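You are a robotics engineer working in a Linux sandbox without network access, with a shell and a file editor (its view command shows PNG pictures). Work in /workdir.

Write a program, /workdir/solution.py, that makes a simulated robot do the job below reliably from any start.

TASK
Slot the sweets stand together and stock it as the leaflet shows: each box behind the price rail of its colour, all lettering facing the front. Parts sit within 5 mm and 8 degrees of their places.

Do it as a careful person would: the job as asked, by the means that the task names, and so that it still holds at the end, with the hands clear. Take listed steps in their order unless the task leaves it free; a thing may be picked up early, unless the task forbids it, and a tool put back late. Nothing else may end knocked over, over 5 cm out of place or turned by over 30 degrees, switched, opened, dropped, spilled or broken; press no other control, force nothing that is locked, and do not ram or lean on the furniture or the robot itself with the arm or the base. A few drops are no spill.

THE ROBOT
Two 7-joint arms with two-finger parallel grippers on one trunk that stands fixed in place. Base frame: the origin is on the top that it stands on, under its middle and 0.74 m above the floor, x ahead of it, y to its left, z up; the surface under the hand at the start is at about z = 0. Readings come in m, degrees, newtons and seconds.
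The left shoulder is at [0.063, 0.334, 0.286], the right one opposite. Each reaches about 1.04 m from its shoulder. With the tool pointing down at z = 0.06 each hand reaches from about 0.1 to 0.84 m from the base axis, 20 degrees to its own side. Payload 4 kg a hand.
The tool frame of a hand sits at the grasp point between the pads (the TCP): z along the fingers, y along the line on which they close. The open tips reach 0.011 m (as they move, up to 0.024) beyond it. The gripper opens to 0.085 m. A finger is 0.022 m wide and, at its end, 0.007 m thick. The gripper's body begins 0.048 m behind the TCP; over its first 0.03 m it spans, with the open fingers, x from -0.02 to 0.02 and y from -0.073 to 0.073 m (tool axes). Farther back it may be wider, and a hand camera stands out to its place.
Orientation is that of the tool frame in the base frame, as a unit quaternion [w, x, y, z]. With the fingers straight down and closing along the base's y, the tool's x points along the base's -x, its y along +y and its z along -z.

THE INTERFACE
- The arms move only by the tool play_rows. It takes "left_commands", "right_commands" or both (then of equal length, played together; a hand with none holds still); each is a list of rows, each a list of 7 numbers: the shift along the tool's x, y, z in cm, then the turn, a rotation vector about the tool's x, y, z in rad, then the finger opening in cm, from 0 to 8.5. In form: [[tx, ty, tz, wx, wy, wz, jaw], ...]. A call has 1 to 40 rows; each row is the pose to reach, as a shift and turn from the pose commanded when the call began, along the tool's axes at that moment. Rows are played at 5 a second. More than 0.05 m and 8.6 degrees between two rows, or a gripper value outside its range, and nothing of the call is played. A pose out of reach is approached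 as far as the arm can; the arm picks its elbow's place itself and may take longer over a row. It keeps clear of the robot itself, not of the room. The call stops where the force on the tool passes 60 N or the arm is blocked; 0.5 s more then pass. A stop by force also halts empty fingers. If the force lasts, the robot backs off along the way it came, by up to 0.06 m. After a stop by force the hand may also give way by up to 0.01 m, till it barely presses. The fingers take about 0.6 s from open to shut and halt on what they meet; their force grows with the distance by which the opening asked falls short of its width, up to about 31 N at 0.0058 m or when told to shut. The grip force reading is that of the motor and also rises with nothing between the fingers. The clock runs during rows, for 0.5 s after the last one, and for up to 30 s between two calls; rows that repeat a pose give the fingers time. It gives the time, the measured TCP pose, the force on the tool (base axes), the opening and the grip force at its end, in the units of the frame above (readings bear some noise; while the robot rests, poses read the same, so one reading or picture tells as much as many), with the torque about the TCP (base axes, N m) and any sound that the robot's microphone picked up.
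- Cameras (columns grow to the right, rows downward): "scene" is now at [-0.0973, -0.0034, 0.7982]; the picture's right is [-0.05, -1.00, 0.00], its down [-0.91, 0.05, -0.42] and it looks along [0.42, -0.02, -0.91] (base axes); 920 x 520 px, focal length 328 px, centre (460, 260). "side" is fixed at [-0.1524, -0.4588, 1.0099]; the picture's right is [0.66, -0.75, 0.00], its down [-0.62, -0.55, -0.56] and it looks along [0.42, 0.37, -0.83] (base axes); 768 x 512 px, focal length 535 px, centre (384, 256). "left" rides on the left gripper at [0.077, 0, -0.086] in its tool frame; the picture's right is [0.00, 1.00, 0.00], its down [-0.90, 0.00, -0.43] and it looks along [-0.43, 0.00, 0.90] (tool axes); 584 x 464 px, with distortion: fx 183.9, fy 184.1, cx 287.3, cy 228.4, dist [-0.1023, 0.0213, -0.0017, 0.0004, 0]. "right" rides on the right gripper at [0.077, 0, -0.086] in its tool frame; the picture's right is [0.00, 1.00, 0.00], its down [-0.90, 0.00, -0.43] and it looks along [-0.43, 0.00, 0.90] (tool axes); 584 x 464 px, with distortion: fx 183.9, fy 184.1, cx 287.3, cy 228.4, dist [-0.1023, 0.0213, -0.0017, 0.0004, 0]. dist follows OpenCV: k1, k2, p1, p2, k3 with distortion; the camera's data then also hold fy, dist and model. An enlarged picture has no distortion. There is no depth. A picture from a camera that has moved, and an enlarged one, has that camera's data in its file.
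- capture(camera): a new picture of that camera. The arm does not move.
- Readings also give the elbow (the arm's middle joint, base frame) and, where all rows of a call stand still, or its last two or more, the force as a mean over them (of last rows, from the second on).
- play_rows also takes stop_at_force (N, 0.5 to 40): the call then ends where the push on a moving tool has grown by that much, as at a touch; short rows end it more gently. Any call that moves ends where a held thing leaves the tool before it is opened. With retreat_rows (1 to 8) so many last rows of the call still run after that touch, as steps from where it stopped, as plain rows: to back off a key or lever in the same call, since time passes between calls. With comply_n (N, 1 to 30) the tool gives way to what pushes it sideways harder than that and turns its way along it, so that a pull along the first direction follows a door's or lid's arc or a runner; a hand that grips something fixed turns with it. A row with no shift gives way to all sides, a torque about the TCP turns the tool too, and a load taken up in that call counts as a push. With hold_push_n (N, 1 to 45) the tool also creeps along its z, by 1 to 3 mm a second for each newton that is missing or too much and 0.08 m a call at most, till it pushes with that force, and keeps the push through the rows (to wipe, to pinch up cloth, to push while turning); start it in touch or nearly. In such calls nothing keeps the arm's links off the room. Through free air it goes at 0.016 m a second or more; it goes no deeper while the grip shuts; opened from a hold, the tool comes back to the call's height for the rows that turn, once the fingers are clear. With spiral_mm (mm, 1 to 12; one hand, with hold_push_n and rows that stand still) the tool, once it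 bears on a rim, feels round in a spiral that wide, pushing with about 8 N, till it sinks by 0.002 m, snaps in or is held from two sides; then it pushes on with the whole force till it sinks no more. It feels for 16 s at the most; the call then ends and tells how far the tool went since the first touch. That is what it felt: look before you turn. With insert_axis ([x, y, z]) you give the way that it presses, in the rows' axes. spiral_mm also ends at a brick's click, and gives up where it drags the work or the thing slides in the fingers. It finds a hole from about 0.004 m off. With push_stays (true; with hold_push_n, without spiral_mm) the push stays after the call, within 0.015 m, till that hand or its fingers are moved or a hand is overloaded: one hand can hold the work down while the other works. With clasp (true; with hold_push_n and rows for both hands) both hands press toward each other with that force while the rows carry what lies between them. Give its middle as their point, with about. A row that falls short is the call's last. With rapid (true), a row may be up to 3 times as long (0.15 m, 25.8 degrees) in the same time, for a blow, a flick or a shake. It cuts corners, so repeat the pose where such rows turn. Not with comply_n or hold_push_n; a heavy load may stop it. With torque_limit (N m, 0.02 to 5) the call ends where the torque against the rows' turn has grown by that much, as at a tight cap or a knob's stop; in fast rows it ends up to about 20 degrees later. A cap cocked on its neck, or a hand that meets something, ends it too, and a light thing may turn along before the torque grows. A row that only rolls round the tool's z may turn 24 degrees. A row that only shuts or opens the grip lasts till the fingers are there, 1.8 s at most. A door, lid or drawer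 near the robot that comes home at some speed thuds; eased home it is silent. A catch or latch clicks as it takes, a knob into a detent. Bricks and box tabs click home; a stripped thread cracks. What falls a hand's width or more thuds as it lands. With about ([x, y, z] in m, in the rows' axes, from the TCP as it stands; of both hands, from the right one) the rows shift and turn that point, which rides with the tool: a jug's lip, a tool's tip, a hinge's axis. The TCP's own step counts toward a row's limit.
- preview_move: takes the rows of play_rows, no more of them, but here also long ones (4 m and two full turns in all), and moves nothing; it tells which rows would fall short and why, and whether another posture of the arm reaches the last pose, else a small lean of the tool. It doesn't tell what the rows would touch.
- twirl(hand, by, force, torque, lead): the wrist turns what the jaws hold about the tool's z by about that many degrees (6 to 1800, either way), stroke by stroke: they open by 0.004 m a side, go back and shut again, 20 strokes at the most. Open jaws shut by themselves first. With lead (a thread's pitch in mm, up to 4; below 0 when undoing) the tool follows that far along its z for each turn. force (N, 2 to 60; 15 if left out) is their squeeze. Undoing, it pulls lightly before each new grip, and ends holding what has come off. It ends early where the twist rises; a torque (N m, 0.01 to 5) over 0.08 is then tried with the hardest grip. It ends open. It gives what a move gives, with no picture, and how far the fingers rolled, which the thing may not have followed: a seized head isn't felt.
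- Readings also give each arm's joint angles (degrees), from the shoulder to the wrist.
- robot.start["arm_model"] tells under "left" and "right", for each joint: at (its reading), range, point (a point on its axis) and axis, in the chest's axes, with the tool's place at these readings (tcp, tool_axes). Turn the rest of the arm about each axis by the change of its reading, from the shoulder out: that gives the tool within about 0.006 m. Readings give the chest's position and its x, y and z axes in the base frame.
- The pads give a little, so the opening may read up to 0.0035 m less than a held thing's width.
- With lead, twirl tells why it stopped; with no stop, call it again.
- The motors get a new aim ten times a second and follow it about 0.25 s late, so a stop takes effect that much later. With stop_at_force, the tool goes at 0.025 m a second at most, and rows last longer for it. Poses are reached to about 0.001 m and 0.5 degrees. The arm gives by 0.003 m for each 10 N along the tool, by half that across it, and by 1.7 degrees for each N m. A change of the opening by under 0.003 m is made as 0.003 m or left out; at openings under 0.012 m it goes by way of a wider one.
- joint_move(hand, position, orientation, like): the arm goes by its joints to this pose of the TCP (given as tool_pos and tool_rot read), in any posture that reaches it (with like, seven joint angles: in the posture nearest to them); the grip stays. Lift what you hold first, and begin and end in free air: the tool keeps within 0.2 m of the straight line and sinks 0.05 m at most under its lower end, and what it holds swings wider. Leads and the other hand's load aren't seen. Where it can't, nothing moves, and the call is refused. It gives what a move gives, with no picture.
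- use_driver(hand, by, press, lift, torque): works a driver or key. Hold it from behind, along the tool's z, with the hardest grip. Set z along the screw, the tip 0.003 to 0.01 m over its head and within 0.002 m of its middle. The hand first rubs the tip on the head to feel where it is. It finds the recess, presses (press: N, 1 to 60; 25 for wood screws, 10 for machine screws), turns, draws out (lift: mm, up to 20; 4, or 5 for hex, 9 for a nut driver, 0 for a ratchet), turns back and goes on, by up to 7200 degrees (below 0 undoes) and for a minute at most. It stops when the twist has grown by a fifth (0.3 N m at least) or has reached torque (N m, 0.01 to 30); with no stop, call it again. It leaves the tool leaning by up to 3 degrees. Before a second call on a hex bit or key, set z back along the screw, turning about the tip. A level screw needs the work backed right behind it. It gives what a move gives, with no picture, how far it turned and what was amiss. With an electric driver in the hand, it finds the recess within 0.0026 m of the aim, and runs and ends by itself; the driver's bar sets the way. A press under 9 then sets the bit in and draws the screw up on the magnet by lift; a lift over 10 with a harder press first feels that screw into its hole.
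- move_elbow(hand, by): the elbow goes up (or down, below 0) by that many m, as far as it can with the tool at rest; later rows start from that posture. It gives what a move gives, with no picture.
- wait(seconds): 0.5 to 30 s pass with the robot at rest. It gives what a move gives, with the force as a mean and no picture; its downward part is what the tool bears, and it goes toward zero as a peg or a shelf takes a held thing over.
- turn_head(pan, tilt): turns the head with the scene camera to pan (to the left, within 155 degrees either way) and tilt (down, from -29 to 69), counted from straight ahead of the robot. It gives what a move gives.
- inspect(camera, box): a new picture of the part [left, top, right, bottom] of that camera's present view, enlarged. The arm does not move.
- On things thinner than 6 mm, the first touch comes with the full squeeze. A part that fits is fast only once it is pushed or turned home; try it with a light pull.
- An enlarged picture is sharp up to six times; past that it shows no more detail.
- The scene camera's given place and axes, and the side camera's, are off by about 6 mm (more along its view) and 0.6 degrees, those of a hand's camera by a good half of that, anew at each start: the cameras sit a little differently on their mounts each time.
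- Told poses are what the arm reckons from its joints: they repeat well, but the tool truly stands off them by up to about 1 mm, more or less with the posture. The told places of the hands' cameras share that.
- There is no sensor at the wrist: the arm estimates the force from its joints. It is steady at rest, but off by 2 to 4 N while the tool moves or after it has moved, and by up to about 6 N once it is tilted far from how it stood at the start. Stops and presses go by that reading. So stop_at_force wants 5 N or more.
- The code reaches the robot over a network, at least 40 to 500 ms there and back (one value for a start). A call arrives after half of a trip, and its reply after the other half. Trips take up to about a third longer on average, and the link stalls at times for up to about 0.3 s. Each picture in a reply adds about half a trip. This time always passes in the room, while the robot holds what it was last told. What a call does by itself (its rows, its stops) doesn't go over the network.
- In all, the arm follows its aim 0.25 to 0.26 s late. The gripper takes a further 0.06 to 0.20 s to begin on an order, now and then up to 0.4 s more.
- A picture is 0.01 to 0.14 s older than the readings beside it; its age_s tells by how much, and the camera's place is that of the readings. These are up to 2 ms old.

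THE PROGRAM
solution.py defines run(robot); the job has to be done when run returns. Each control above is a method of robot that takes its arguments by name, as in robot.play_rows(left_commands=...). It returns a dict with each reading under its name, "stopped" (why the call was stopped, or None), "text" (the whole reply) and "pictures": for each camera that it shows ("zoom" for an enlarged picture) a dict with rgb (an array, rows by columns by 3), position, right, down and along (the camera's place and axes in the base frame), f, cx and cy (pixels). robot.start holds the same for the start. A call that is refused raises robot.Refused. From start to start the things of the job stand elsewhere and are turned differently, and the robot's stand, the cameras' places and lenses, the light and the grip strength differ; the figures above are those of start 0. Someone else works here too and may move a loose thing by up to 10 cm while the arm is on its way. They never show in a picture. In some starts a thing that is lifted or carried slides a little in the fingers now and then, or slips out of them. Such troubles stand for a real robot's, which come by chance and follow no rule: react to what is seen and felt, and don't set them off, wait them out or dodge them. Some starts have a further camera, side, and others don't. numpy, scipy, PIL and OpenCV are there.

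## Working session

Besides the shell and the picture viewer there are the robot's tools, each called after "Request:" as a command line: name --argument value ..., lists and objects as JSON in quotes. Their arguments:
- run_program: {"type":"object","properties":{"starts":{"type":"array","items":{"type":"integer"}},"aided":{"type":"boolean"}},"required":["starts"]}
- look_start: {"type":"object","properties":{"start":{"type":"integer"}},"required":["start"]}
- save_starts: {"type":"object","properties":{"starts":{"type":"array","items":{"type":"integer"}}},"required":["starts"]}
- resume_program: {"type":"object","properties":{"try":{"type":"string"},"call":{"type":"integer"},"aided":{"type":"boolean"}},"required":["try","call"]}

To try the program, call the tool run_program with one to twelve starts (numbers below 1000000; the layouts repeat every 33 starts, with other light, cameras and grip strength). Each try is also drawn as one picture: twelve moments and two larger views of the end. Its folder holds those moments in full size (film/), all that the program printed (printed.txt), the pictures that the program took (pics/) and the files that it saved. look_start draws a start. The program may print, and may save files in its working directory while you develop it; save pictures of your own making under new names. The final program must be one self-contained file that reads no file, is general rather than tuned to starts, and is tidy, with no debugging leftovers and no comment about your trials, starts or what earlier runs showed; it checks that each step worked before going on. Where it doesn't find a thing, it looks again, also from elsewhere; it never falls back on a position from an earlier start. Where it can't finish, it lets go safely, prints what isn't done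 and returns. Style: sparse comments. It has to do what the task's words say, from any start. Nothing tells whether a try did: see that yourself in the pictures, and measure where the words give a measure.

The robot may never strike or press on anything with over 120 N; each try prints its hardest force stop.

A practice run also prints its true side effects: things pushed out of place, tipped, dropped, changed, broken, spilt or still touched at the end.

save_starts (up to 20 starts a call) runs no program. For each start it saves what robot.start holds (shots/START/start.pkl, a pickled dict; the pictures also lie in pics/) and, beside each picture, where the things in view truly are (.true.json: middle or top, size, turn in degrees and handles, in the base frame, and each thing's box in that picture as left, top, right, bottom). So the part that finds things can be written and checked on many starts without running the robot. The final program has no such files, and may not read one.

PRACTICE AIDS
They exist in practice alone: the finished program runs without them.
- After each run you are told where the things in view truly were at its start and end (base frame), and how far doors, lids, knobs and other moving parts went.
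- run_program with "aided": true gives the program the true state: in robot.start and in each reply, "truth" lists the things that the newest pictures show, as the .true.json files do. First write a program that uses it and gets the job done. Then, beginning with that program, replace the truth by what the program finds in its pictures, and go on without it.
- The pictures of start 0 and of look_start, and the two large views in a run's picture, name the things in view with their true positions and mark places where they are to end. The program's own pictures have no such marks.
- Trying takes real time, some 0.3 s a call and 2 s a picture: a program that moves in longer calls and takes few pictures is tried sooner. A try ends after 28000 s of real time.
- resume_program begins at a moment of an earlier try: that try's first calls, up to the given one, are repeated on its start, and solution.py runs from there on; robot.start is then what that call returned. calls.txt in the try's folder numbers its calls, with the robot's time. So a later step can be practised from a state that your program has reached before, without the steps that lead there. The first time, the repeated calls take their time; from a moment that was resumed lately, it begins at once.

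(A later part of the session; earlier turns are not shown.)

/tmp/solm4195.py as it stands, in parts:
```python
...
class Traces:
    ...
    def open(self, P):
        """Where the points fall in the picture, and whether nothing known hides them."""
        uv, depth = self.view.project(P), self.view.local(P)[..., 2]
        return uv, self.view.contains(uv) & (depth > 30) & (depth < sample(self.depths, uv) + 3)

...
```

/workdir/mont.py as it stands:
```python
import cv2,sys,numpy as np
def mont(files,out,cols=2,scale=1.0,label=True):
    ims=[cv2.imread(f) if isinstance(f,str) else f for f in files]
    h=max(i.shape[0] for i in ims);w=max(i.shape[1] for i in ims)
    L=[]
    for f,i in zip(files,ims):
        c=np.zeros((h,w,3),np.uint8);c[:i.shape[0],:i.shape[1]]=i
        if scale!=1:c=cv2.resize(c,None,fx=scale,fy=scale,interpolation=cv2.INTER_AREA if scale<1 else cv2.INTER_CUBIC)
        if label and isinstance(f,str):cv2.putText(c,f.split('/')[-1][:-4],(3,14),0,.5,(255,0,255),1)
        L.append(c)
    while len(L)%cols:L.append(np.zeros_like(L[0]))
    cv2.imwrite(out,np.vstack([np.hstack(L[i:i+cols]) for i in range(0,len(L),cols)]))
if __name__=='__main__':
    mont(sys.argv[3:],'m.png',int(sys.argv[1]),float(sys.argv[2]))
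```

Request:
run_program --starts '[165,166,167,168,169,170,171,172,173,174,175,176]'

```text
start 165: the program ran to its end; ended at 818 s after 467 calls; force stops 0; side effects: none; picture: runs/023_start165/film.png
truly, at the start (base frame, m): stepped side middle [0.318, -0.362, 0.106], turned -91.0 degrees; stepped side middle [0.362, -0.363, 0.106], turned -91.0 degrees; white shelf middle [0.218, 0.293, 0.018], turned -77.0 degrees; red price rail middle [0.186, -0.361, 0.023], turned -91.0 degrees; toffee box middle [0.196, -0.012, 0.028], turned -63.0 degrees; toffee box middle [0.111, -0.183, 0.028], turned 90.0 degrees; toffee box middle [0.093, 0.033, 0.028], turned -108.0 degrees; white shelf middle [0.305, 0.283, 0.018], turned 96.0 degrees; green price rail middle [0.23, -0.361, 0.023], turned -91.0 degrees; mint box middle [0.201, -0.134, 0.028], turned -83.0 degrees; mint box middle [0.197, 0.131, 0.028], turned -85.0 degrees; mint box middle [0.099, -0.104, 0.028], turned -110.0 degrees; white shelf middle [0.393, 0.333, 0.018], turned -77.0 degrees; blue price rail middle [0.142, -0.361, 0.023], turned -91.0 degrees; gum box middle [0.198, 0.056, 0.028], turned -89.0 degrees; gum box middle [0.108, -0.028, 0.028], turned -94.0 degrees
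truly, at the end (base frame, m): stepped side middle [0.368, -0.138, 0.11], turned 0.0 degrees; stepped side middle [0.368, 0.058, 0.11], turned 0.0 degrees; white shelf middle [0.296, -0.039, 0.046], turned -90.0 degrees; red price rail middle [0.274, -0.039, 0.057], turned -90.0 degrees; toffee box middle [0.301, -0.039, 0.074], turned -89.0 degrees; toffee box middle [0.301, 0.023, 0.074], turned 90.0 degrees; toffee box middle [0.301, -0.101, 0.074], turned -90.0 degrees; white shelf middle [0.356, -0.039, 0.082], turned -90.0 degrees; green price rail middle [0.335, -0.04, 0.093], turned -90.0 degrees; mint box middle [0.36, -0.039, 0.11], turned -89.0 degrees; mint box middle [0.361, 0.023, 0.11], turned -90.0 degrees; mint box middle [0.361, -0.102, 0.11], turned -90.0 degrees; white shelf middle [0.416, -0.04, 0.118], turned -90.0 degrees; blue price rail middle [0.395, -0.04, 0.129], turned -90.0 degrees; gum box middle [0.422, 0.022, 0.146], turned -90.0 degrees; gum box middle [0.422, -0.04, 0.146], turned 90.0 degrees
The stand is assembled and stocked.

start 166: the program ran to its end; ended at 730 s after 398 calls; force stops 0; side effects: none; picture: runs/023_start166/film.png
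truly, at the start (base frame, m): stepped side middle [0.368, -0.53, 0.106], turned -86.0 degrees; stepped side middle [0.412, -0.527, 0.106], turned -86.0 degrees; white shelf middle [0.093, 0.171, 0.013], turned -18.0 degrees; red price rail middle [0.236, -0.539, 0.023], turned -86.0 degrees; toffee box middle [0.194, -0.159, 0.028], turned -93.0 degrees; toffee box middle [0.081, -0.207, 0.028], turned -51.0 degrees; toffee box middle [0.189, 0.0, 0.028], turned -102.0 degrees; white shelf middle [0.28, 0.115, 0.018], turned -90.0 degrees; green price rail middle [0.28, -0.536, 0.023], turned -86.0 degrees; mint box middle [0.177, -0.337, 0.028], turned -73.0 degrees; mint box middle [0.122, -0.06, 0.028], turned -100.0 degrees; mint box middle [0.147, -0.273, 0.028], turned 66.0 degrees; white shelf middle [0.37, 0.115, 0.018], turned -90.0 degrees; blue price rail middle [0.193, -0.542, 0.023], turned -86.0 degrees; gum box middle [0.21, -0.071, 0.028], turned -96.0 degrees; gum box middle [0.141, -0.178, 0.028], turned -96.0 degrees
truly, at the end (base frame, m): stepped side middle [0.368, -0.288, 0.11], turned 0.0 degrees; stepped side middle [0.368, -0.092, 0.11], turned 0.0 degrees; white shelf middle [0.416, -0.191, 0.118], turned -90.0 degrees; red price rail middle [0.275, -0.19, 0.057], turned -90.0 degrees; toffee box middle [0.301, -0.128, 0.074], turned -90.0 degrees; toffee box middle [0.301, -0.252, 0.074], turned 90.0 degrees; toffee box middle [0.301, -0.19, 0.074], turned -90.0 degrees; white shelf middle [0.355, -0.191, 0.082], turned -90.0 degrees; green price rail middle [0.334, -0.191, 0.093], turned -90.0 degrees; mint box middle [0.36, -0.191, 0.11], turned 90.0 degrees; mint box middle [0.36, -0.128, 0.11], turned -90.0 degrees; mint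 box middle [0.36, -0.253, 0.11], turned -90.0 degrees; white shelf middle [0.296, -0.19, 0.046], turned -90.0 degrees; blue price rail middle [0.394, -0.191, 0.129], turned -90.0 degrees; gum box middle [0.42, -0.253, 0.146], turned -90.0 degrees; gum box middle [0.42, -0.191, 0.146], turned -90.0 degrees
The stand is assembled and stocked.

start 167: the program ran to its end; ended at 854 s after 409 calls; force stops 0; side effects: none; picture: runs/023_start167/film.png
truly, at the start (base frame, m): stepped side middle [0.395, -0.47, 0.106], turned -69.0 degrees; stepped side middle [0.436, -0.454, 0.106], turned -69.0 degrees; white shelf middle [0.127, 0.172, 0.009], turned 16.0 degrees; red price rail middle [0.272, -0.516, 0.023], turned -69.0 degrees; toffee box middle [0.26, -0.104, 0.028], turned -93.0 degrees; toffee box middle [0.161, -0.277, 0.028], turned -59.0 degrees; toffee box middle [0.115, -0.066, 0.028], turned -124.0 degrees; white shelf middle [0.329, 0.181, 0.018], turned -102.0 degrees; green price rail middle [0.313, -0.501, 0.023], turned -69.0 degrees; mint box middle [0.272, -0.285, 0.028], turned -90.0 degrees; mint box middle [0.205, 0.024, 0.028], turned 112.0 degrees; mint box middle [0.221, -0.266, 0.028], turned -101.0 degrees; white shelf middle [0.467, 0.134, 0.013], turned -83.0 degrees; blue price rail middle [0.23, -0.532, 0.023], turned -69.0 degrees; gum box middle [0.271, 0.024, 0.028], turned -83.0 degrees; gum box middle [0.177, -0.176, 0.028], turned -101.0 degrees
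truly, at the end (base frame, m): stepped side middle [0.417, -0.238, 0.11], turned 0.0 degrees; stepped side middle [0.417, -0.042, 0.11], turned 0.0 degrees; white shelf middle [0.405, -0.14, 0.082], turned -90.0 degrees; red price rail middle [0.324, -0.139, 0.057], turned -90.0 degrees; toffee box middle [0.351, -0.078, 0.074], turned -90.0 degrees; toffee box middle [0.35, -0.202, 0.074], turned 90.0 degrees; toffee box middle [0.35, -0.14, 0.074], turned -90.0 degrees; white shelf middle [0.345, -0.14, 0.046], turned -90.0 degrees; green price rail middle [0.384, -0.14, 0.093], turned -90.0 degrees; mint box middle [0.41, -0.078, 0.11], turned -90.0 degrees; mint box middle [0.409, -0.202, 0.11], turned 90.0 degrees; mint box middle [0.41, -0.141, 0.11], turned -90.0 degrees; white shelf middle [0.466, -0.14, 0.118], turned -90.0 degrees; blue price rail middle [0.444, -0.14, 0.129], turned -90.0 degrees; gum box middle [0.471, -0.078, 0.146], turned -90.0 degrees; gum box middle [0.471, -0.14, 0.146], turned -90.0 degrees
The stand is assembled and stocked.

start 168: the program ran to its end; ended at 715 s after 407 calls; force stops 0; side effects: none; picture: runs/023_start168/film.png
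truly, at the start (base frame, m): stepped side middle [0.408, -0.561, 0.106], turned -68.0 degrees; stepped side middle [0.449, -0.545, 0.106], turned -68.0 degrees; white shelf middle [0.177, 0.052, 0.013], turned -64.0 degrees; red price rail middle [0.285, -0.61, 0.023], turned -68.0 degrees; toffee box middle [0.26, -0.204, 0.028], turned -93.0 degrees; toffee box middle [0.181, -0.383, 0.028], turned -82.0 degrees; toffee box middle [0.121, -0.155, 0.028], turned -109.0 degrees; white shelf middle [0.321, 0.043, 0.018], turned -84.0 degrees; green price rail middle [0.326, -0.593, 0.023], turned -68.0 degrees; mint box middle [0.266, -0.368, 0.028], turned -102.0 degrees; mint box middle [0.177, -0.099, 0.028], turned -96.0 degrees; mint box middle [0.172, -0.289, 0.028], turned -109.0 degrees; white shelf middle [0.416, 0.087, 0.018], turned -67.0 degrees; blue price rail middle [0.244, -0.626, 0.023], turned -68.0 degrees; gum box middle [0.249, -0.138, 0.028], turned -82.0 degrees; gum box middle [0.18, -0.18, 0.028], turned 166.0 degrees
truly, at the end (base frame, m): stepped side middle [0.417, -0.338, 0.11], turned 0.0 degrees; stepped side middle [0.417, -0.142, 0.11], turned 0.0 degrees; white shelf middle [0.466, -0.24, 0.118], turned -90.0 degrees; red price rail middle [0.324, -0.24, 0.057], turned -90.0 degrees; toffee box middle [0.351, -0.178, 0.074], turned -90.0 degrees; toffee box middle [0.35, -0.302, 0.074], turned -90.0 degrees; toffee box middle [0.35, -0.24, 0.074], turned -90.0 degrees; white shelf middle [0.406, -0.241, 0.082], turned -90.0 degrees; green price rail middle [0.384, -0.24, 0.093], turned -90.0 degrees; mint box middle [0.411, -0.24, 0.11], turned -90.0 degrees; mint box middle [0.41, -0.179, 0.11], turned -90.0 degrees;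 mint box middle [0.41, -0.303, 0.11], turned 90.0 degrees; white shelf middle [0.346, -0.24, 0.046], turned -90.0 degrees; blue price rail middle [0.444, -0.24, 0.129], turned -90.0 degrees; gum box middle [0.471, -0.24, 0.146], turned -90.0 degrees; gum box middle [0.471, -0.302, 0.146], turned -90.0 degrees
The stand is assembled and stocked.

start 169: the program ran to its end; ended at 774 s after 433 calls; force stops 0; side effects: none; picture: runs/023_start169/film.png
truly, at the start (base frame, m): stepped side middle [0.422, -0.174, 0.106], turned -79.0 degrees; stepped side middle [0.465, -0.166, 0.106], turned -79.0 degrees; white shelf middle [0.149, 0.502, 0.009], turned -177.0 degrees; red price rail middle [0.292, -0.198, 0.023], turned -79.0 degrees; toffee box middle [0.267, 0.188, 0.028], turned -98.0 degrees; toffee box middle [0.16, 0.005, 0.028], turned -81.0 degrees; toffee box middle [0.234, 0.333, 0.028], turned 82.0 degrees; white shelf middle [0.334, 0.495, 0.018], turned -91.0 degrees; green price rail middle [0.335, -0.19, 0.023], turned -79.0 degrees; mint box middle [0.266, 0.039, 0.028], turned -98.0 degrees; mint box middle [0.179, 0.242, 0.028], turned -79.0 degrees; mint box middle [0.186, 0.091, 0.028], turned -52.0 degrees; white shelf middle [0.445, 0.458, 0.018], turned -110.0 degrees; blue price rail middle [0.249, -0.206, 0.023], turned -79.0 degrees; gum box middle [0.284, 0.336, 0.028], turned -96.0 degrees; gum box middle [0.161, 0.168, 0.028], turned -89.0 degrees
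truly, at the end (base frame, m): stepped side middle [0.418, 0.062, 0.11], turned 0.0 degrees; stepped side middle [0.418, 0.258, 0.11], turned 0.0 degrees; white shelf middle [0.465, 0.16, 0.118], turned -90.0 degrees; red price rail middle [0.323, 0.159, 0.057], turned -90.0 degrees; toffee box middle [0.351, 0.222, 0.074], turned -91.0 degrees; toffee box middle [0.351, 0.098, 0.074], turned -90.0 degrees; toffee box middle [0.351, 0.16, 0.074], turned 90.0 degrees; white shelf middle [0.405, 0.16, 0.082], turned -90.0 degrees; green price rail middle [0.384, 0.16, 0.093], turned -90.0 degrees; mint box middle [0.41, 0.161, 0.11], turned -90.0 degrees; mint box middle [0.41, 0.099, 0.11], turned 90.0 degrees; mint box middle [0.41, 0.222, 0.11], turned -90.0 degrees; white shelf middle [0.346, 0.16, 0.046], turned -90.0 degrees; blue price rail middle [0.445, 0.16, 0.129], turned -90.0 degrees; gum box middle [0.471, 0.098, 0.146], turned -90.0 degrees; gum box middle [0.471, 0.222, 0.146], turned -90.0 degrees
The stand is assembled and stocked.

start 170: the program ran to its end; ended at 893 s after 460 calls; force stops 0; side effects: none; picture: runs/023_start170/film.png
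truly, at the start (base frame, m): stepped side middle [0.319, -0.581, 0.106], turned -99.0 degrees; stepped side middle [0.362, -0.588, 0.106], turned -99.0 degrees; white shelf middle [0.131, 0.144, 0.016], turned 77.0 degrees; red price rail middle [0.189, -0.561, 0.023], turned -99.0 degrees; toffee box middle [0.247, -0.199, 0.028], turned -96.0 degrees; toffee box middle [0.196, -0.389, 0.028], turned -98.0 degrees; toffee box middle [0.113, -0.181, 0.028], turned -61.0 degrees; white shelf middle [0.231, 0.053, 0.018], turned -89.0 degrees; green price rail middle [0.232, -0.568, 0.023], turned -99.0 degrees; mint box middle [0.257, -0.383, 0.028], turned -96.0 degrees; mint box middle [0.311, -0.062, 0.028], turned -104.0 degrees; mint box middle [0.2, -0.305, 0.028], turned -73.0 degrees; white shelf middle [0.442, 0.048, 0.006], turned 87.0 degrees; blue price rail middle [0.145, -0.554, 0.023], turned -99.0 degrees; gum box middle [0.207, -0.127, 0.028], turned -88.0 degrees; gum box middle [0.17, -0.213, 0.028], turned -93.0 degrees
truly, at the end (base frame, m): stepped side middle [0.418, -0.338, 0.11], turned 0.0 degrees; stepped side middle [0.418, -0.142, 0.11], turned 0.0 degrees; white shelf middle [0.406, -0.24, 0.082], turned -90.0 degrees; red price rail middle [0.325, -0.239, 0.057], turned -90.0 degrees; toffee box middle [0.351, -0.178, 0.074], turned -90.0 degrees; toffee box middle [0.351, -0.302, 0.074], turned -90.0 degrees; toffee box middle [0.352, -0.24, 0.074], turned -90.0 degrees; white shelf middle [0.346, -0.24, 0.046], turned -90.0 degrees; green price rail middle [0.385, -0.24, 0.093], turned -90.0 degrees; mint box middle [0.41, -0.302, 0.11], turned 91.0 degrees; mint box middle [0.411, -0.178, 0.11], turned -90.0 degrees; mint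 box middle [0.411, -0.24, 0.11], turned 90.0 degrees; white shelf middle [0.466, -0.24, 0.118], turned -90.0 degrees; blue price rail middle [0.445, -0.24, 0.129], turned -90.0 degrees; gum box middle [0.471, -0.241, 0.146], turned -90.0 degrees; gum box middle [0.471, -0.178, 0.146], turned -90.0 degrees
The stand is assembled and stocked.

start 171: the program ran to its end; ended at 667 s after 396 calls; force stops 0; side effects: none; picture: runs/023_start171/film.png
truly, at the start (base frame, m): stepped side middle [0.349, -0.577, 0.106], turned -108.0 degrees; stepped side middle [0.39, -0.59, 0.106], turned -108.0 degrees; white shelf middle [0.119, 0.141, 0.009], turned -177.0 degrees; red price rail middle [0.223, -0.537, 0.023], turned -108.0 degrees; toffee box middle [0.198, -0.154, 0.028], turned -114.0 degrees; toffee box middle [0.153, -0.323, 0.028], turned -70.0 degrees; toffee box middle [0.128, 0.006, 0.028], turned -80.0 degrees; white shelf middle [0.306, 0.148, 0.018], turned -77.0 degrees; green price rail middle [0.265, -0.55, 0.023], turned -108.0 degrees; mint box middle [0.243, -0.359, 0.028], turned -75.0 degrees; mint box middle [0.105, -0.1, 0.028], turned -99.0 degrees; mint box middle [0.094, -0.181, 0.028], turned -91.0 degrees; white shelf middle [0.412, 0.155, 0.018], turned -89.0 degrees; blue price rail middle [0.181, -0.523, 0.023], turned -108.0 degrees; gum box middle [0.169, -0.079, 0.028], turned -85.0 degrees; gum box middle [0.16, -0.231, 0.028], turned -101.0 degrees
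truly, at the end (base frame, m): stepped side middle [0.367, -0.288, 0.11], turned 0.0 degrees; stepped side middle [0.368, -0.092, 0.11], turned 0.0 degrees; white shelf middle [0.415, -0.19, 0.118], turned -90.0 degrees; red price rail middle [0.274, -0.189, 0.057], turned -90.0 degrees; toffee box middle [0.3, -0.128, 0.074], turned -90.0 degrees; toffee box middle [0.3, -0.252, 0.074], turned 90.0 degrees; toffee box middle [0.301, -0.191, 0.074], turned -90.0 degrees; white shelf middle [0.355, -0.19, 0.082], turned -90.0 degrees; green price rail middle [0.334, -0.189, 0.093], turned -90.0 degrees; mint box middle [0.36, -0.252, 0.11], turned -90.0 degrees; mint box middle [0.36, -0.19, 0.11], turned -90.0 degrees; mint box middle [0.361, -0.128, 0.11], turned -91.0 degrees; white shelf middle [0.295, -0.19, 0.046], turned -90.0 degrees; blue price rail middle [0.394, -0.19, 0.129], turned -90.0 degrees; gum box middle [0.421, -0.128, 0.146], turned -90.0 degrees; gum box middle [0.42, -0.252, 0.146], turned 90.0 degrees
The stand is assembled and stocked.

start 172: the program ran to its end; ended at 756 s after 393 calls; force stops 0; side effects: none; picture: runs/023_start172/film.png
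truly, at the start (base frame, m): stepped side middle [0.456, -0.251, 0.106], turned -94.0 degrees; stepped side middle [0.5, -0.253, 0.106], turned -94.0 degrees; white shelf middle [0.218, 0.369, 0.018], turned -70.0 degrees; red price rail middle [0.324, -0.243, 0.023], turned -94.0 degrees; toffee box middle [0.251, 0.08, 0.028], turned -4.0 degrees; toffee box middle [0.178, -0.157, 0.028], turned -46.0 degrees; toffee box middle [0.167, 0.21, 0.028], turned -68.0 degrees; white shelf middle [0.336, 0.445, 0.017], turned 93.0 degrees; green price rail middle [0.368, -0.245, 0.023], turned -94.0 degrees; mint box middle [0.242, -0.067, 0.028], turned -1.0 degrees; mint box middle [0.197, 0.125, 0.028], turned -101.0 degrees; mint box middle [0.192, -0.009, 0.028], turned -78.0 degrees; white shelf middle [0.441, 0.335, 0.018], turned -76.0 degrees; blue price rail middle [0.28, -0.24, 0.023], turned -94.0 degrees; gum box middle [0.264, 0.187, 0.028], turned -71.0 degrees; gum box middle [0.142, 0.08, 0.028], turned -81.0 degrees
truly, at the end (base frame, m): stepped side middle [0.417, 0.158, 0.11], turned 0.0 degrees; stepped side middle [0.417, -0.038, 0.11], turned 0.0 degrees; white shelf middle [0.345, 0.061, 0.046], turned -90.0 degrees; red price rail middle [0.324, 0.06, 0.057], turned -90.0 degrees; toffee box middle [0.351, 0.061, 0.074], turned 89.0 degrees; toffee box middle [0.35, -0.002, 0.074], turned -90.0 degrees; toffee box middle [0.351, 0.122, 0.074], turned -91.0 degrees; white shelf middle [0.465, 0.06, 0.118], turned -90.0 degrees; green price rail middle [0.383, 0.061, 0.093], turned -90.0 degrees; mint box middle [0.41, -0.001, 0.11], turned 90.0 degrees; mint box middle [0.41, 0.123, 0.11], turned -90.0 degrees; mint box middle [0.409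, 0.061, 0.11], turned -90.0 degrees; white shelf middle [0.405, 0.061, 0.082], turned -90.0 degrees; blue price rail middle [0.444, 0.061, 0.129], turned -90.0 degrees; gum box middle [0.47, 0.061, 0.146], turned -90.0 degrees; gum box middle [0.47, -0.002, 0.146], turned -90.0 degrees
The stand is assembled and stocked.

start 173: the program ran to its end; ended at 652 s after 404 calls; force stops 0; side effects: none; picture: runs/023_start173/film.png
truly, at the start (base frame, m): stepped side middle [0.443, -0.504, 0.106], turned -95.0 degrees; stepped side middle [0.487, -0.507, 0.106], turned -95.0 degrees; white shelf middle [0.139, 0.202, 0.012], turned -169.0 degrees; red price rail middle [0.312, -0.493, 0.023], turned -95.0 degrees; toffee box middle [0.248, -0.095, 0.028], turned -99.0 degrees; toffee box middle [0.142, -0.266, 0.028], turned -89.0 degrees; toffee box middle [0.2, 0.043, 0.028], turned -75.0 degrees; white shelf middle [0.322, 0.182, 0.018], turned -90.0 degrees; green price rail middle [0.356, -0.497, 0.023], turned -95.0 degrees; mint box middle [0.333, -0.316, 0.028], turned -102.0 degrees; mint box middle [0.159, -0.034, 0.028], turned -69.0 degrees; mint box middle [0.243, -0.263, 0.028], turned -61.0 degrees; white shelf middle [0.415, 0.239, 0.018], turned 97.0 degrees; blue price rail middle [0.268, -0.489, 0.023], turned -95.0 degrees; gum box middle [0.252, -0.031, 0.028], turned -99.0 degrees; gum box middle [0.153, -0.142, 0.028], turned -65.0 degrees
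truly, at the end (base frame, m): stepped side middle [0.418, -0.238, 0.11], turned 0.0 degrees; stepped side middle [0.418, -0.042, 0.11], turned 0.0 degrees; white shelf middle [0.466, -0.14, 0.118], turned -90.0 degrees; red price rail middle [0.324, -0.14, 0.057], turned -91.0 degrees; toffee box middle [0.351, -0.078, 0.074], turned -90.0 degrees; toffee box middle [0.351, -0.203, 0.074], turned 90.0 degrees; toffee box middle [0.35, -0.14, 0.074], turned -90.0 degrees; white shelf middle [0.346, -0.14, 0.046], turned -90.0 degrees; green price rail middle [0.384, -0.14, 0.093], turned -90.0 degrees; mint box middle [0.411, -0.203, 0.11], turned -90.0 degrees; mint box middle [0.41, -0.14, 0.11], turned -90.0 degrees; mint box middle [0.41, -0.078, 0.11], turned -90.0 degrees; white shelf middle [0.405, -0.14, 0.082], turned -90.0 degrees; blue price rail middle [0.444, -0.14, 0.129], turned -90.0 degrees; gum box middle [0.471, -0.078, 0.146], turned -90.0 degrees; gum box middle [0.471, -0.201, 0.146], turned -90.0 degrees
The stand is assembled and stocked.

start 174: the program ran to its end; ended at 659 s after 401 calls; force stops 0; side effects: none; picture: runs/023_start174/film.png
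truly, at the start (base frame, m): stepped side middle [0.405, -0.16, 0.106], turned -88.0 degrees; stepped side middle [0.449, -0.159, 0.106], turned -88.0 degrees; white shelf middle [0.079, 0.494, 0.009], turned 168.0 degrees; red price rail middle [0.273, -0.164, 0.023], turned -88.0 degrees; toffee box middle [0.258, 0.198, 0.028], turned -7.0 degrees; toffee box middle [0.115, 0.107, 0.028], turned -55.0 degrees; toffee box middle [0.107, 0.214, 0.028], turned -102.0 degrees; white shelf middle [0.272, 0.465, 0.018], turned -98.0 degrees; green price rail middle [0.317, -0.162, 0.023], turned -88.0 degrees; mint box middle [0.254, 0.043, 0.028], turned -152.0 degrees; mint box middle [0.173, 0.24, 0.028], turned -90.0 degrees; mint box middle [0.185, 0.005, 0.028], turned -74.0 degrees; white shelf middle [0.361, 0.452, 0.018], turned -98.0 degrees; blue price rail middle [0.229, -0.165, 0.023], turned -88.0 degrees; gum box middle [0.233, 0.297, 0.028], turned -43.0 degrees; gum box middle [0.173, 0.143, 0.028], turned -96.0 degrees
truly, at the end (base frame, m): stepped side middle [0.417, 0.062, 0.11], turned 0.0 degrees; stepped side middle [0.417, 0.258, 0.11], turned 0.0 degrees; white shelf middle [0.465, 0.161, 0.118], turned -90.0 degrees; red price rail middle [0.323, 0.16, 0.057], turned -90.0 degrees; toffee box middle [0.35, 0.16, 0.074], turned 90.0 degrees; toffee box middle [0.349, 0.222, 0.074], turned -90.0 degrees; toffee box middle [0.349, 0.097, 0.074], turned 89.0 degrees; white shelf middle [0.405, 0.16, 0.082], turned -90.0 degrees; green price rail middle [0.383, 0.16, 0.093], turned -90.0 degrees; mint box middle [0.41, 0.16, 0.11], turned -90.0 degrees; mint box middle [0.409, 0.098, 0.11], turned 90.0 degrees; mint box middle [0.409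, 0.222, 0.11], turned -90.0 degrees; white shelf middle [0.345, 0.16, 0.046], turned -90.0 degrees; blue price rail middle [0.443, 0.16, 0.129], turned -90.0 degrees; gum box middle [0.47, 0.223, 0.146], turned -90.0 degrees; gum box middle [0.469, 0.161, 0.146], turned -90.0 degrees
The stand is assembled and stocked.

start 175: the program ran to its end; ended at 606 s after 384 calls; force stops 0; side effects: none; picture: runs/023_start175/film.png
truly, at the start (base frame, m): stepped side middle [0.402, -0.385, 0.106], turned -84.0 degrees; stepped side middle [0.446, -0.38, 0.106], turned -84.0 degrees; white shelf middle [0.047, 0.156, 0.006], turned -159.0 degrees; red price rail middle [0.271, -0.4, 0.023], turned -84.0 degrees; toffee box middle [0.255, 0.002, 0.028], turned -90.0 degrees; toffee box middle [0.144, -0.186, 0.028], turned -99.0 degrees; toffee box middle [0.135, 0.033, 0.028], turned -77.0 degrees; white shelf middle [0.325, 0.277, 0.018], turned -100.0 degrees; green price rail middle [0.315, -0.395, 0.023], turned -84.0 degrees; mint box middle [0.316, -0.199, 0.028], turned -108.0 degrees; mint box middle [0.197, 0.101, 0.028], turned -81.0 degrees; mint box middle [0.249, -0.163, 0.028], turned -114.0 degrees; white shelf middle [0.414, 0.261, 0.018], turned -100.0 degrees; blue price rail middle [0.227, -0.404, 0.023], turned -84.0 degrees; gum box middle [0.271, 0.088, 0.028], turned -97.0 degrees; gum box middle [0.193, -0.061, 0.028], turned -113.0 degrees
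truly, at the end (base frame, m): stepped side middle [0.417, -0.138, 0.11], turned 0.0 degrees; stepped side middle [0.417, 0.058, 0.11], turned 0.0 degrees; white shelf middle [0.465, -0.039, 0.118], turned -90.0 degrees; red price rail middle [0.324, -0.039, 0.057], turned -90.0 degrees; toffee box middle [0.351, 0.023, 0.074], turned -90.0 degrees; toffee box middle [0.35, -0.039, 0.074], turned -90.0 degrees; toffee box middle [0.35, -0.101, 0.074], turned -90.0 degrees; white shelf middle [0.345, -0.039, 0.046], turned -90.0 degrees; green price rail middle [0.384, -0.04, 0.093], turned -90.0 degrees; mint box middle [0.411, -0.039, 0.11], turned -90.0 degrees; mint box middle [0.41, 0.023, 0.11], turned -90.0 degrees; mint box middle [0.41, -0.102, 0.11], turned -90.0 degrees; white shelf middle [0.406, -0.039, 0.082], turned -90.0 degrees; blue price rail middle [0.444, -0.04, 0.129], turned -90.0 degrees; gum box middle [0.47, -0.101, 0.146], turned -90.0 degrees; gum box middle [0.47, -0.04, 0.146], turned -90.0 degrees
The stand is assembled and stocked.

start 176: the program ran to its end; ended at 1099 s after 527 calls; force stops 0; side effects: none; picture: runs/023_start176/film.png
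truly, at the start (base frame, m): stepped side middle [0.368, -0.31, 0.106], turned -103.0 degrees; stepped side middle [0.41, -0.32, 0.106], turned -103.0 degrees; white shelf middle [0.208, 0.359, 0.018], turned -63.0 degrees; red price rail middle [0.239, -0.28, 0.023], turned -103.0 degrees; toffee box middle [0.253, 0.094, 0.028], turned 88.0 degrees; toffee box middle [0.105, 0.043, 0.028], turned -102.0 degrees; toffee box middle [0.11, 0.103, 0.028], turned -169.0 degrees; white shelf middle [0.331, 0.322, 0.018], turned -89.0 degrees; green price rail middle [0.282, -0.29, 0.023], turned -103.0 degrees; mint box middle [0.234, -0.088, 0.028], turned -109.0 degrees; mint box middle [0.198, 0.147, 0.028], turned -87.0 degrees; mint box middle [0.182, -0.032, 0.028], turned -94.0 degrees; white shelf middle [0.421, 0.324, 0.018], turned -89.0 degrees; blue price rail middle [0.196, -0.27, 0.023], turned -103.0 degrees; gum box middle [0.25, 0.151, 0.028], turned -93.0 degrees; gum box middle [0.193, 0.04, 0.028], turned -98.0 degrees
truly, at the end (base frame, m): stepped side middle [0.416, -0.038, 0.11], turned 0.0 degrees; stepped side middle [0.417, 0.158, 0.11], turned 0.0 degrees; white shelf middle [0.464, 0.061, 0.118], turned -90.0 degrees; red price rail middle [0.323, 0.061, 0.057], turned -90.0 degrees; toffee box middle [0.349, 0.123, 0.074], turned 90.0 degrees; toffee box middle [0.35, -0.001, 0.074], turned -90.0 degrees; toffee box middle [0.349, 0.061, 0.074], turned -90.0 degrees; white shelf middle [0.404, 0.061, 0.082], turned -90.0 degrees; green price rail middle [0.383, 0.061, 0.093], turned -90.0 degrees; mint box middle [0.41, 0.06, 0.11], turned -90.0 degrees; mint box middle [0.41, 0.123, 0.11], turned -90.0 degrees; mint box middle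 [0.409, -0.002, 0.11], turned -90.0 degrees; white shelf middle [0.344, 0.061, 0.046], turned -90.0 degrees; blue price rail middle [0.443, 0.06, 0.129], turned -90.0 degrees; gum box middle [0.469, -0.002, 0.146], turned -90.0 degrees; gum box middle [0.469, 0.061, 0.146], turned -91.0 degrees
The stand is assembled and stocked.
```

```bash
cd /workdir && cat ends.py && python3 ends.py runs/023_*; ls runs/023_start176; sed -n 1,12p runs/023_start176/calls.txt | cut -c1-300; for d in runs/023_*; do echo $d $(grep -ci "thud\|left the\|leaves\|slip" $d/calls.txt); done
```

```text
"""ends.py dirs: montage of each try's last enlarged picture from the head"""
import sys,glob,cv2,numpy as np,json
from mont import mont
ims=[]
for d in sys.argv[1:]:
    fs=sorted(glob.glob(d+'/pics/*zoom*.json'),key=lambda f:-int(f.split('/')[-1].split('_')[0]))
    def head(f):
        p=json.load(open(f))['position']; return p[0]<0.03 and p[2]>.72 and abs(p[1])<.06
    f=next(f for f in fs if head(f))[:-4]+'png'
    im=cv2.imread(f); im=cv2.resize(im,(440,int(440*im.shape[0]/im.shape[1])),interpolation=cv2.INTER_AREA)[:,50:390]
    im=im.copy(); cv2.putText(im,d.split('start')[-1],(3,16),0,.6,(255,0,255),2); ims.append(im)
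mont(ims,'m.png',4 if len(ims)>6 else 3,1)
calls.txt
film
film.png
pics
printed.txt
solution.py
1 4.5 s joint_move
2 8.3 s joint_move
3 9.7 s turn_head
4 10.1 s capture
5 10.7 s inspect
6 15.0 s joint_move
7 15.4 s inspect
8 22.4 s play_rows
9 22.8 s inspect
10 26.8 s joint_move
11 27.2 s inspect
12 36.5 s joint_move
runs/023_start165 0
runs/023_start166 0
runs/023_start167 0
runs/023_start168 0
runs/023_start169 0
runs/023_start170 0
runs/023_start171 0
runs/023_start172 0
runs/023_start173 0
runs/023_start174 0
runs/023_start175 0
runs/023_start176 0
```

View /workdir/m.png

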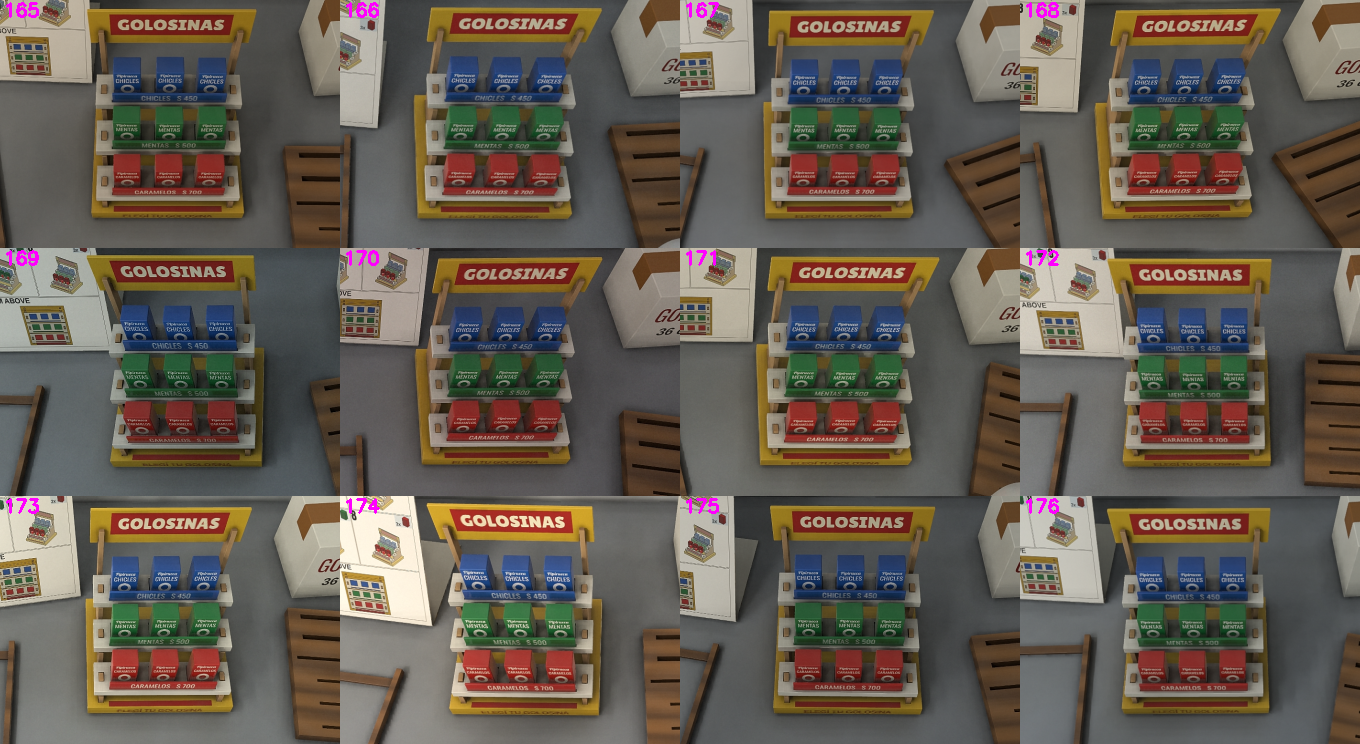

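```bash
cd /workdir && for d in runs/023_*; do echo $d $(awk '{print $4}' $d/calls.txt | sort | uniq -c | tr '\n' ' '); done; awk '{$1="";$2="";$3=""; print}' runs/023_*/calls.txt | sort | uniq -c | sort -rn | head; ls runs/023_start176/pics | head -20; ls runs/023_start176/pics | wc -l; cat runs/023_start176/pics/$(ls runs/023_start176/pics | grep zoom | grep json | head -1); cat mont.py
```

```text
runs/023_start165 1 capture 115 inspect 58 joint_move 271 play_rows 20 preview_move 1 turn_head
runs/023_start166 1 capture 90 inspect 31 joint_move 256 play_rows 18 preview_move 1 turn_head
runs/023_start167 1 capture 101 inspect 34 joint_move 253 play_rows 18 preview_move 1 turn_head
runs/023_start168 1 capture 89 inspect 43 joint_move 254 play_rows 19 preview_move 1 turn_head
runs/023_start169 1 capture 101 inspect 34 joint_move 274 play_rows 20 preview_move 1 turn_head
runs/023_start170 1 capture 109 inspect 63 joint_move 265 play_rows 21 preview_move 1 turn_head
runs/023_start171 1 capture 90 inspect 42 joint_move 243 play_rows 18 preview_move 1 turn_head
runs/023_start172 1 capture 89 inspect 29 joint_move 255 play_rows 18 preview_move 1 turn_head
runs/023_start173 1 capture 92 inspect 31 joint_move 261 play_rows 18 preview_move 1 turn_head
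runs/023_start174 1 capture 90 inspect 24 joint_move 266 play_rows 19 preview_move 1 turn_head
runs/023_start175 1 capture 89 inspect 25 joint_move 250 play_rows 18 preview_move 1 turn_head
runs/023_start176 1 capture 131 inspect 71 joint_move 299 play_rows 24 preview_move 1 turn_head
   3147    play_rows
   1186    inspect
    485    joint_move
    231    preview_move
     12    turn_head
     12    capture
000_left.json
000_left.png
000_right.json
000_right.png
000_scene.json
000_scene.png
000_side.json
000_side.png
005_scene.json
005_scene.png
006_zoom.json
006_zoom.png
008_zoom.json
008_zoom.png
012_zoom.json
012_zoom.png
014_zoom.json
014_zoom.png
017_zoom.json
017_zoom.png
272
{"position": [-0.098, -0.0, 0.7975], "right": [-0.0009, -1.0, 0.0], "down": [-0.9128, 0.0008, -0.4084], "along": [0.4084, -0.0004, -0.9128], "f": 709.4, "cx": 461.1, "cy": 342.5, "age_s": 0.035}import cv2,sys,numpy as np
def mont(files,out,cols=2,scale=1.0,label=True):
    ims=[cv2.imread(f) if isinstance(f,str) else f for f in files]
    h=max(i.shape[0] for i in ims);w=max(i.shape[1] for i in ims)
    L=[]
    for f,i in zip(files,ims):
        c=np.zeros((h,w,3),np.uint8);c[:i.shape[0],:i.shape[1]]=i
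        if scale!=1:c=cv2.resize(c,None,fx=scale,fy=scale,interpolation=cv2.INTER_AREA if scale<1 else cv2.INTER_CUBIC)
        if label and isinstance(f,str):cv2.putText(c,f.split('/')[-1][:-4],(3,14),0,.5,(255,0,255),1)
        L.append(c)
    while len(L)%cols:L.append(np.zeros_like(L[0]))
    cv2.imwrite(out,np.vstack([np.hstack(L[i:i+cols]) for i in range(0,len(L),cols)]))
if __name__=='__main__':
    mont(sys.argv[3:],'m.png',int(sys.argv[1]),float(sys.argv[2]))
```

```bash
cd /workdir && for s in 165 167 168 169 170 174 176; do echo "== $s"; python3 - <<E
L=[l.split() for l in open('runs/023_start$s/calls.txt')]
c={'play_rows':'r','inspect':'I','joint_move':'j','preview_move':'P','turn_head':'h','capture':'c'}
out=''
for l in L:
    k=c.get(l[3],'?')
    if k=='P': out+='\n%4s '%l[0]
    out+=k
print(out)
E
done
```

```text
== 165
jjhcIjIjIrIjIjIjrIjIjIrIjIjIIIIrrI
  35 PrrrrrrrIIIrrrrrrIIrrrrI
  59 PrrrrrrrjIIjrIjjrIjIjIrIjIIjIjIjIjIjIjIjIjIjIjIrIjIrjjI
 114 PrrrrrrjIIrrrrrrIIrjIrjjI
 139 PrrrrrrIIrrrrrIIjIrjjI
 161 PrrrrrjrIIrrrrrIIrrjI
 182 PrrrrrrrIIrrrrrIIjrjjI
 204 PrrrrrrIIrrrrrrrIIrrjjrI
 228 PrrrrjrIIrrrrrIIrrjrI
 249 PrrrrrIIrrrrrIIrjI
 267 PrrrrjIIrrrrrIIjrjjI
 287 PrrrrrrIrrrrrIrrjI
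 305 PrrrrrrrIrrrrrIrrrI
 324 PrrrrrrrrrrrrjI
 339 PrrrrrrrIrrrrrIrrrI
 358 PrrrrrrIrrrrrIjIrjjI
 378 PrrrrrrIrrrrrIrrrI
 396 PrrrrrrIrrrrrIrrrI
 414 PrrrrrIrrrrrIrrrI
 431 PrrrrrrIrrrrrIrrrI
 449 PrrrrrrrIrrrrrIrjI
== 167
jjhcIjIjIrIrIrIjrIjIrIrIjIjIIIIrrI
  35 PrrrrrrrrjIIrIjIrIrrIjIjIrjI
  63 PrrrrjIIrrrrrrIIrrrrI
  84 PrrrrrrIIrrrrrIIrrrI
 104 PrrrrrrIIrrrrrIIrrrrI
 125 PrrrrrrrIIrrrrrIIrrrI
 146 PrrrrrrrIIrrrrrIIrrjrI
 168 PrrrrrrIIrrrrrIIrrrrI
 189 PrrrrrrIIrrrrrIIrrrI
 209 PrrrrrrIIrrrrrIIrjI
 228 PrrrrrrIrrrrrIrjrjjI
 248 PrrrrrrIrrrrrIrrrI
 266 PrrrrrrIrrrrrIrrrI
 284 PrrrrrrIrrrrrIrrrI
 302 PrrrrrrIrrrrrIrrrI
 320 PrrrrrrIrrrrrIrrrI
 338 PrrrrrrIrrrrrIrrI
 355 PrrrrrIrrrrrIrjIjjIIjIjIjjIjIjIjIrjjI
 392 PrrrrrjIrrrrrIjjI
== 168
jjhcIjjIjIjIjIrIjjIrIjIjIjIjIIIIrrI
  36 PrrrrrrIIrrrrrrIIrrrI
  57 PrrrrjIIrrrrrrIIrjrjI
  78 PrrrrrrrIIrrrrrrIIrrrI
 100 PrrrrrrIIrrrrrIIjjrjjI
 122 PrrrrrrIIrrrrrIIrrrI
 142 PrrrrrrrIIrrrrrIIrrjI
 163 PrrrrrrIIrrrrrIIrrrrI
 184 PrrrrrrIIrrrrrIIrrrI
 204 PrrrrrrIIrrrrrIIjrjjI
 225 PrrrrrjrIrrrrrIrrrI
 244 PrrrrrrrIrrrrrIrjjjrI
 265 PrrrrrjjIrrrrrIrrI
 283 PrrrrrrIrrrrrIrrrI
 301 PrrrrrrIrrrrrIrrrI
 319 PrrrrrrIrrrrrIrrrI
 337 PrrrrrrIrrrrrIrrI
 354 PrrrrrrIrrrrrIjjrjjI
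 374 PrrrrjrrrrjjrjjI
 390 PrrrrrjjIrrrrrIjjI
== 169
jjhcIjIrIjIjIjIjjIjIrIrIjIjIIIIrjrI
  36 PrrrrrrrIIrrrrrrIIrrrrrrIIrrjI
  66 PrrrrrIIrrrrrrIIrjrrI
  87 PrrrrrrrIIrrrrrIIrrrrI
 109 PrrrrrrrIIrrrrrrIIrrjI
 131 PrrrrrrrIIrrrrrIIrrjI
 152 PrrrrrrrIIrrrrrIIrrrI
 173 PrrrrrrIIrrrrrIIrrrI
 193 PrrrrrrIIrrrrrIIrrrI
 213 PrrrrrrIIrrrrrIIjrjjI
 234 PrrrrrrIrrrrrIrrrI
 252 PrrrrrrrIrrrrrIrrrI
 271 PrrrrrrIrrrrrIrrrI
 289 PrrrrrrIrrrrrIrrrI
 307 PrrrrrrIrrrrrIrjrI
 325 PrrrrjrIrrrrrIrrrI
 343 PrrrrrrIrrrrrIrrI
 360 PrrrrrrIrrrrrIrrI
 377 PrrrrrrjIIjIjIjIjIrIjIrjjI
 403 PrrrrrjjII
 413 PrrrrrjrjrIrrrrrIjI
== 170
jjhcIjjIjIjIjIrIjrIrIjIjIjIjIIIIrjI
  36 PrrrrjIIrrrrrrIIrjrI
  56 PrrrrrIIrrrrrrIIrrjI
  76 PrrrrrrIIrrrrrIIrrrI
  96 PrrrrrjrIIrrrrrIIrrjrI
 118 PrrrrrjrIIrrrrrIIrrrrI
 140 PrrrrrrrIIrrrrrIIrrjrI
 162 PrrrrrrIIrrrrrIIrrrrI
 183 PrrrrrrIIrrrrrIIrrI
 202 PrrrrrrIIrrrrrIIjrjjI
 223 PrrrrrrIrrrrrIrrrI
 241 PrrrrrrIrrrrrIrjjrjI
 261 PrrrrrjrIrrrrrIrrjrI
 281 PrrrrrrIrrrrrIjrjjI
 300 PrrrrrrjjIIjIjIjIjIjIjIrjjI
 327 PrrrrrrjrII
 338 PrrrrrjrrIrrrrrIjIrjI
 359 PrrrrrjIrrrrrIjrjjI
 378 PrrrrrrIrrrrrIrrrI
 396 PrrrrrrrIrrrrrIrrrI
 415 PrrrrjjrrjjIIjIjIjIjIjIjIrjjI
 444 PrrrrrrIrrrrrIjjI
== 174
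jjhcIjIrIjIjIrIjrIjIrIjIjIjIIIIrjI
  35 PrrrrrrrIIrrrrrrIIrrrI
  57 PrrrrrIIIrrrrrrIIrjrjI
  79 PrrrrrrrIIrrrrrIIrrrI
 100 PrrrrrrIIrrrrrIIrrjrI
 121 PrrrrrrrrrrrrrI
 136 PrrrrrrrIIrrrrrIIrrrI
 157 PrrrrrrrIIrrrrrrIIrrjrI
 180 PrrrrrrIIrrrrrIIrrrI
 200 PrrrrrrIIrrrrrIIrrI
 219 PrrrrrrIIrrrrrIIjrjjI
 240 PrrrrrrIrrrrrIrrrI
 258 PrrrrrrrIrrrrrIrrrI
 277 PrrrrrrIrrrrrIrrrI
 295 PrrrrrrIrrrrrIrrrI
 313 PrrrrrrIrrrrrIrrjI
 331 PrrrrjrIrrrrrIrrI
 348 PrrrrrrIrrrrrIrrrI
 366 PrrrrrrrIrrrrrIrjrI
 385 PrrrrjrIrrrrrIjjI
== 176
jjhcIjIrIjIjIrIjrIjIrIjIrIjIIIIrrI
  35 PrrrrrrjIIjIrIrIjIjjjIjjIrjI
  63 PrrrrrrjIIjIrIrIjIjjjIjjIrjI
  91 PrrrrrjIIrrrrrrIIrjjIrjI
 115 PrrrrjrrjIIrIjIjIrIrIjIrrI
 141 PrrrrrjjII
 151 PrrrrrjrrIIIrrrrrrIIrjIrjI
 177 PrrrrrrrIIrrrrrIIjrjjI
 199 PrrrrrrIIrrrrrIIrjrI
 219 PrrrrjrIIrrrrrrrrIIjrjjI
 243 PrrrrrrrIIrrrrrIIrrrrI
 265 PrrrrrIIrrrrrIIrrrI
 284 PrrrrrIIrrrrrIIrrI
 302 PrrrrrIIrrrrrIIrjI
 320 PrrrrrrrIrrrrrIrrrI
 339 PrrrrrjjIIrIrIjjIjjIrIjIrjjI
 367 PrrrrrrIrrrrrIrjIrjjI
 388 PrrrrrrrrrrrjI
 402 PrrrrrrrIrrrrrIrrrI
 421 PrrrrrrIrrrrrIjjrjjI
 441 PrrrrrrIrrrrrIrrrI
 459 PrrrrrrIrrrrrIjrjjI
 478 PrrrrrrIrrrrrIrrI
 495 PrrrrrrIrrrrrIrrI
 512 PrrrrrrIrrrrrIjI
```

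```bash
cd /workdir && cat > epi.py <<'E'
import sys,glob,cv2,numpy as np
from mont import mont
def pics(s,a,b,n):
    fs=[f for f in sorted(glob.glob(f'runs/023_start{s}/pics/*zoom.png')) if a<=int(f.split('/')[-1][:3])<=b]
    out=[]
    for f in fs[:n]:
        im=cv2.imread(f); k=min(330/im.shape[1],250/im.shape[0]); im=cv2.resize(im,None,fx=k,fy=k,interpolation=cv2.INTER_AREA)
        c=np.zeros((250,330,3),np.uint8); c[:im.shape[0],:im.shape[1]]=im
        cv2.putText(c,f'{s}:'+f.split('/')[-1][:3],(3,16),0,.6,(255,0,255),2); out.append(c)
    return out+[np.zeros((250,330,3),np.uint8)]*(n-len(out))
ims=[]
for spec in sys.argv[2:]:
    s,a,b=map(int,spec.split(':')); ims+=pics(s,a,b,5)
mont(ims,sys.argv[1],5,1)
E
python3 epi.py m0.png 165:58:80 167:34:55 176:34:55 176:62:85 176:114:135; python3 epi.py m1.png 167:366:385 169:376:395 170:299:320 170:414:435 176:338:360
```

```text
(no output)
```

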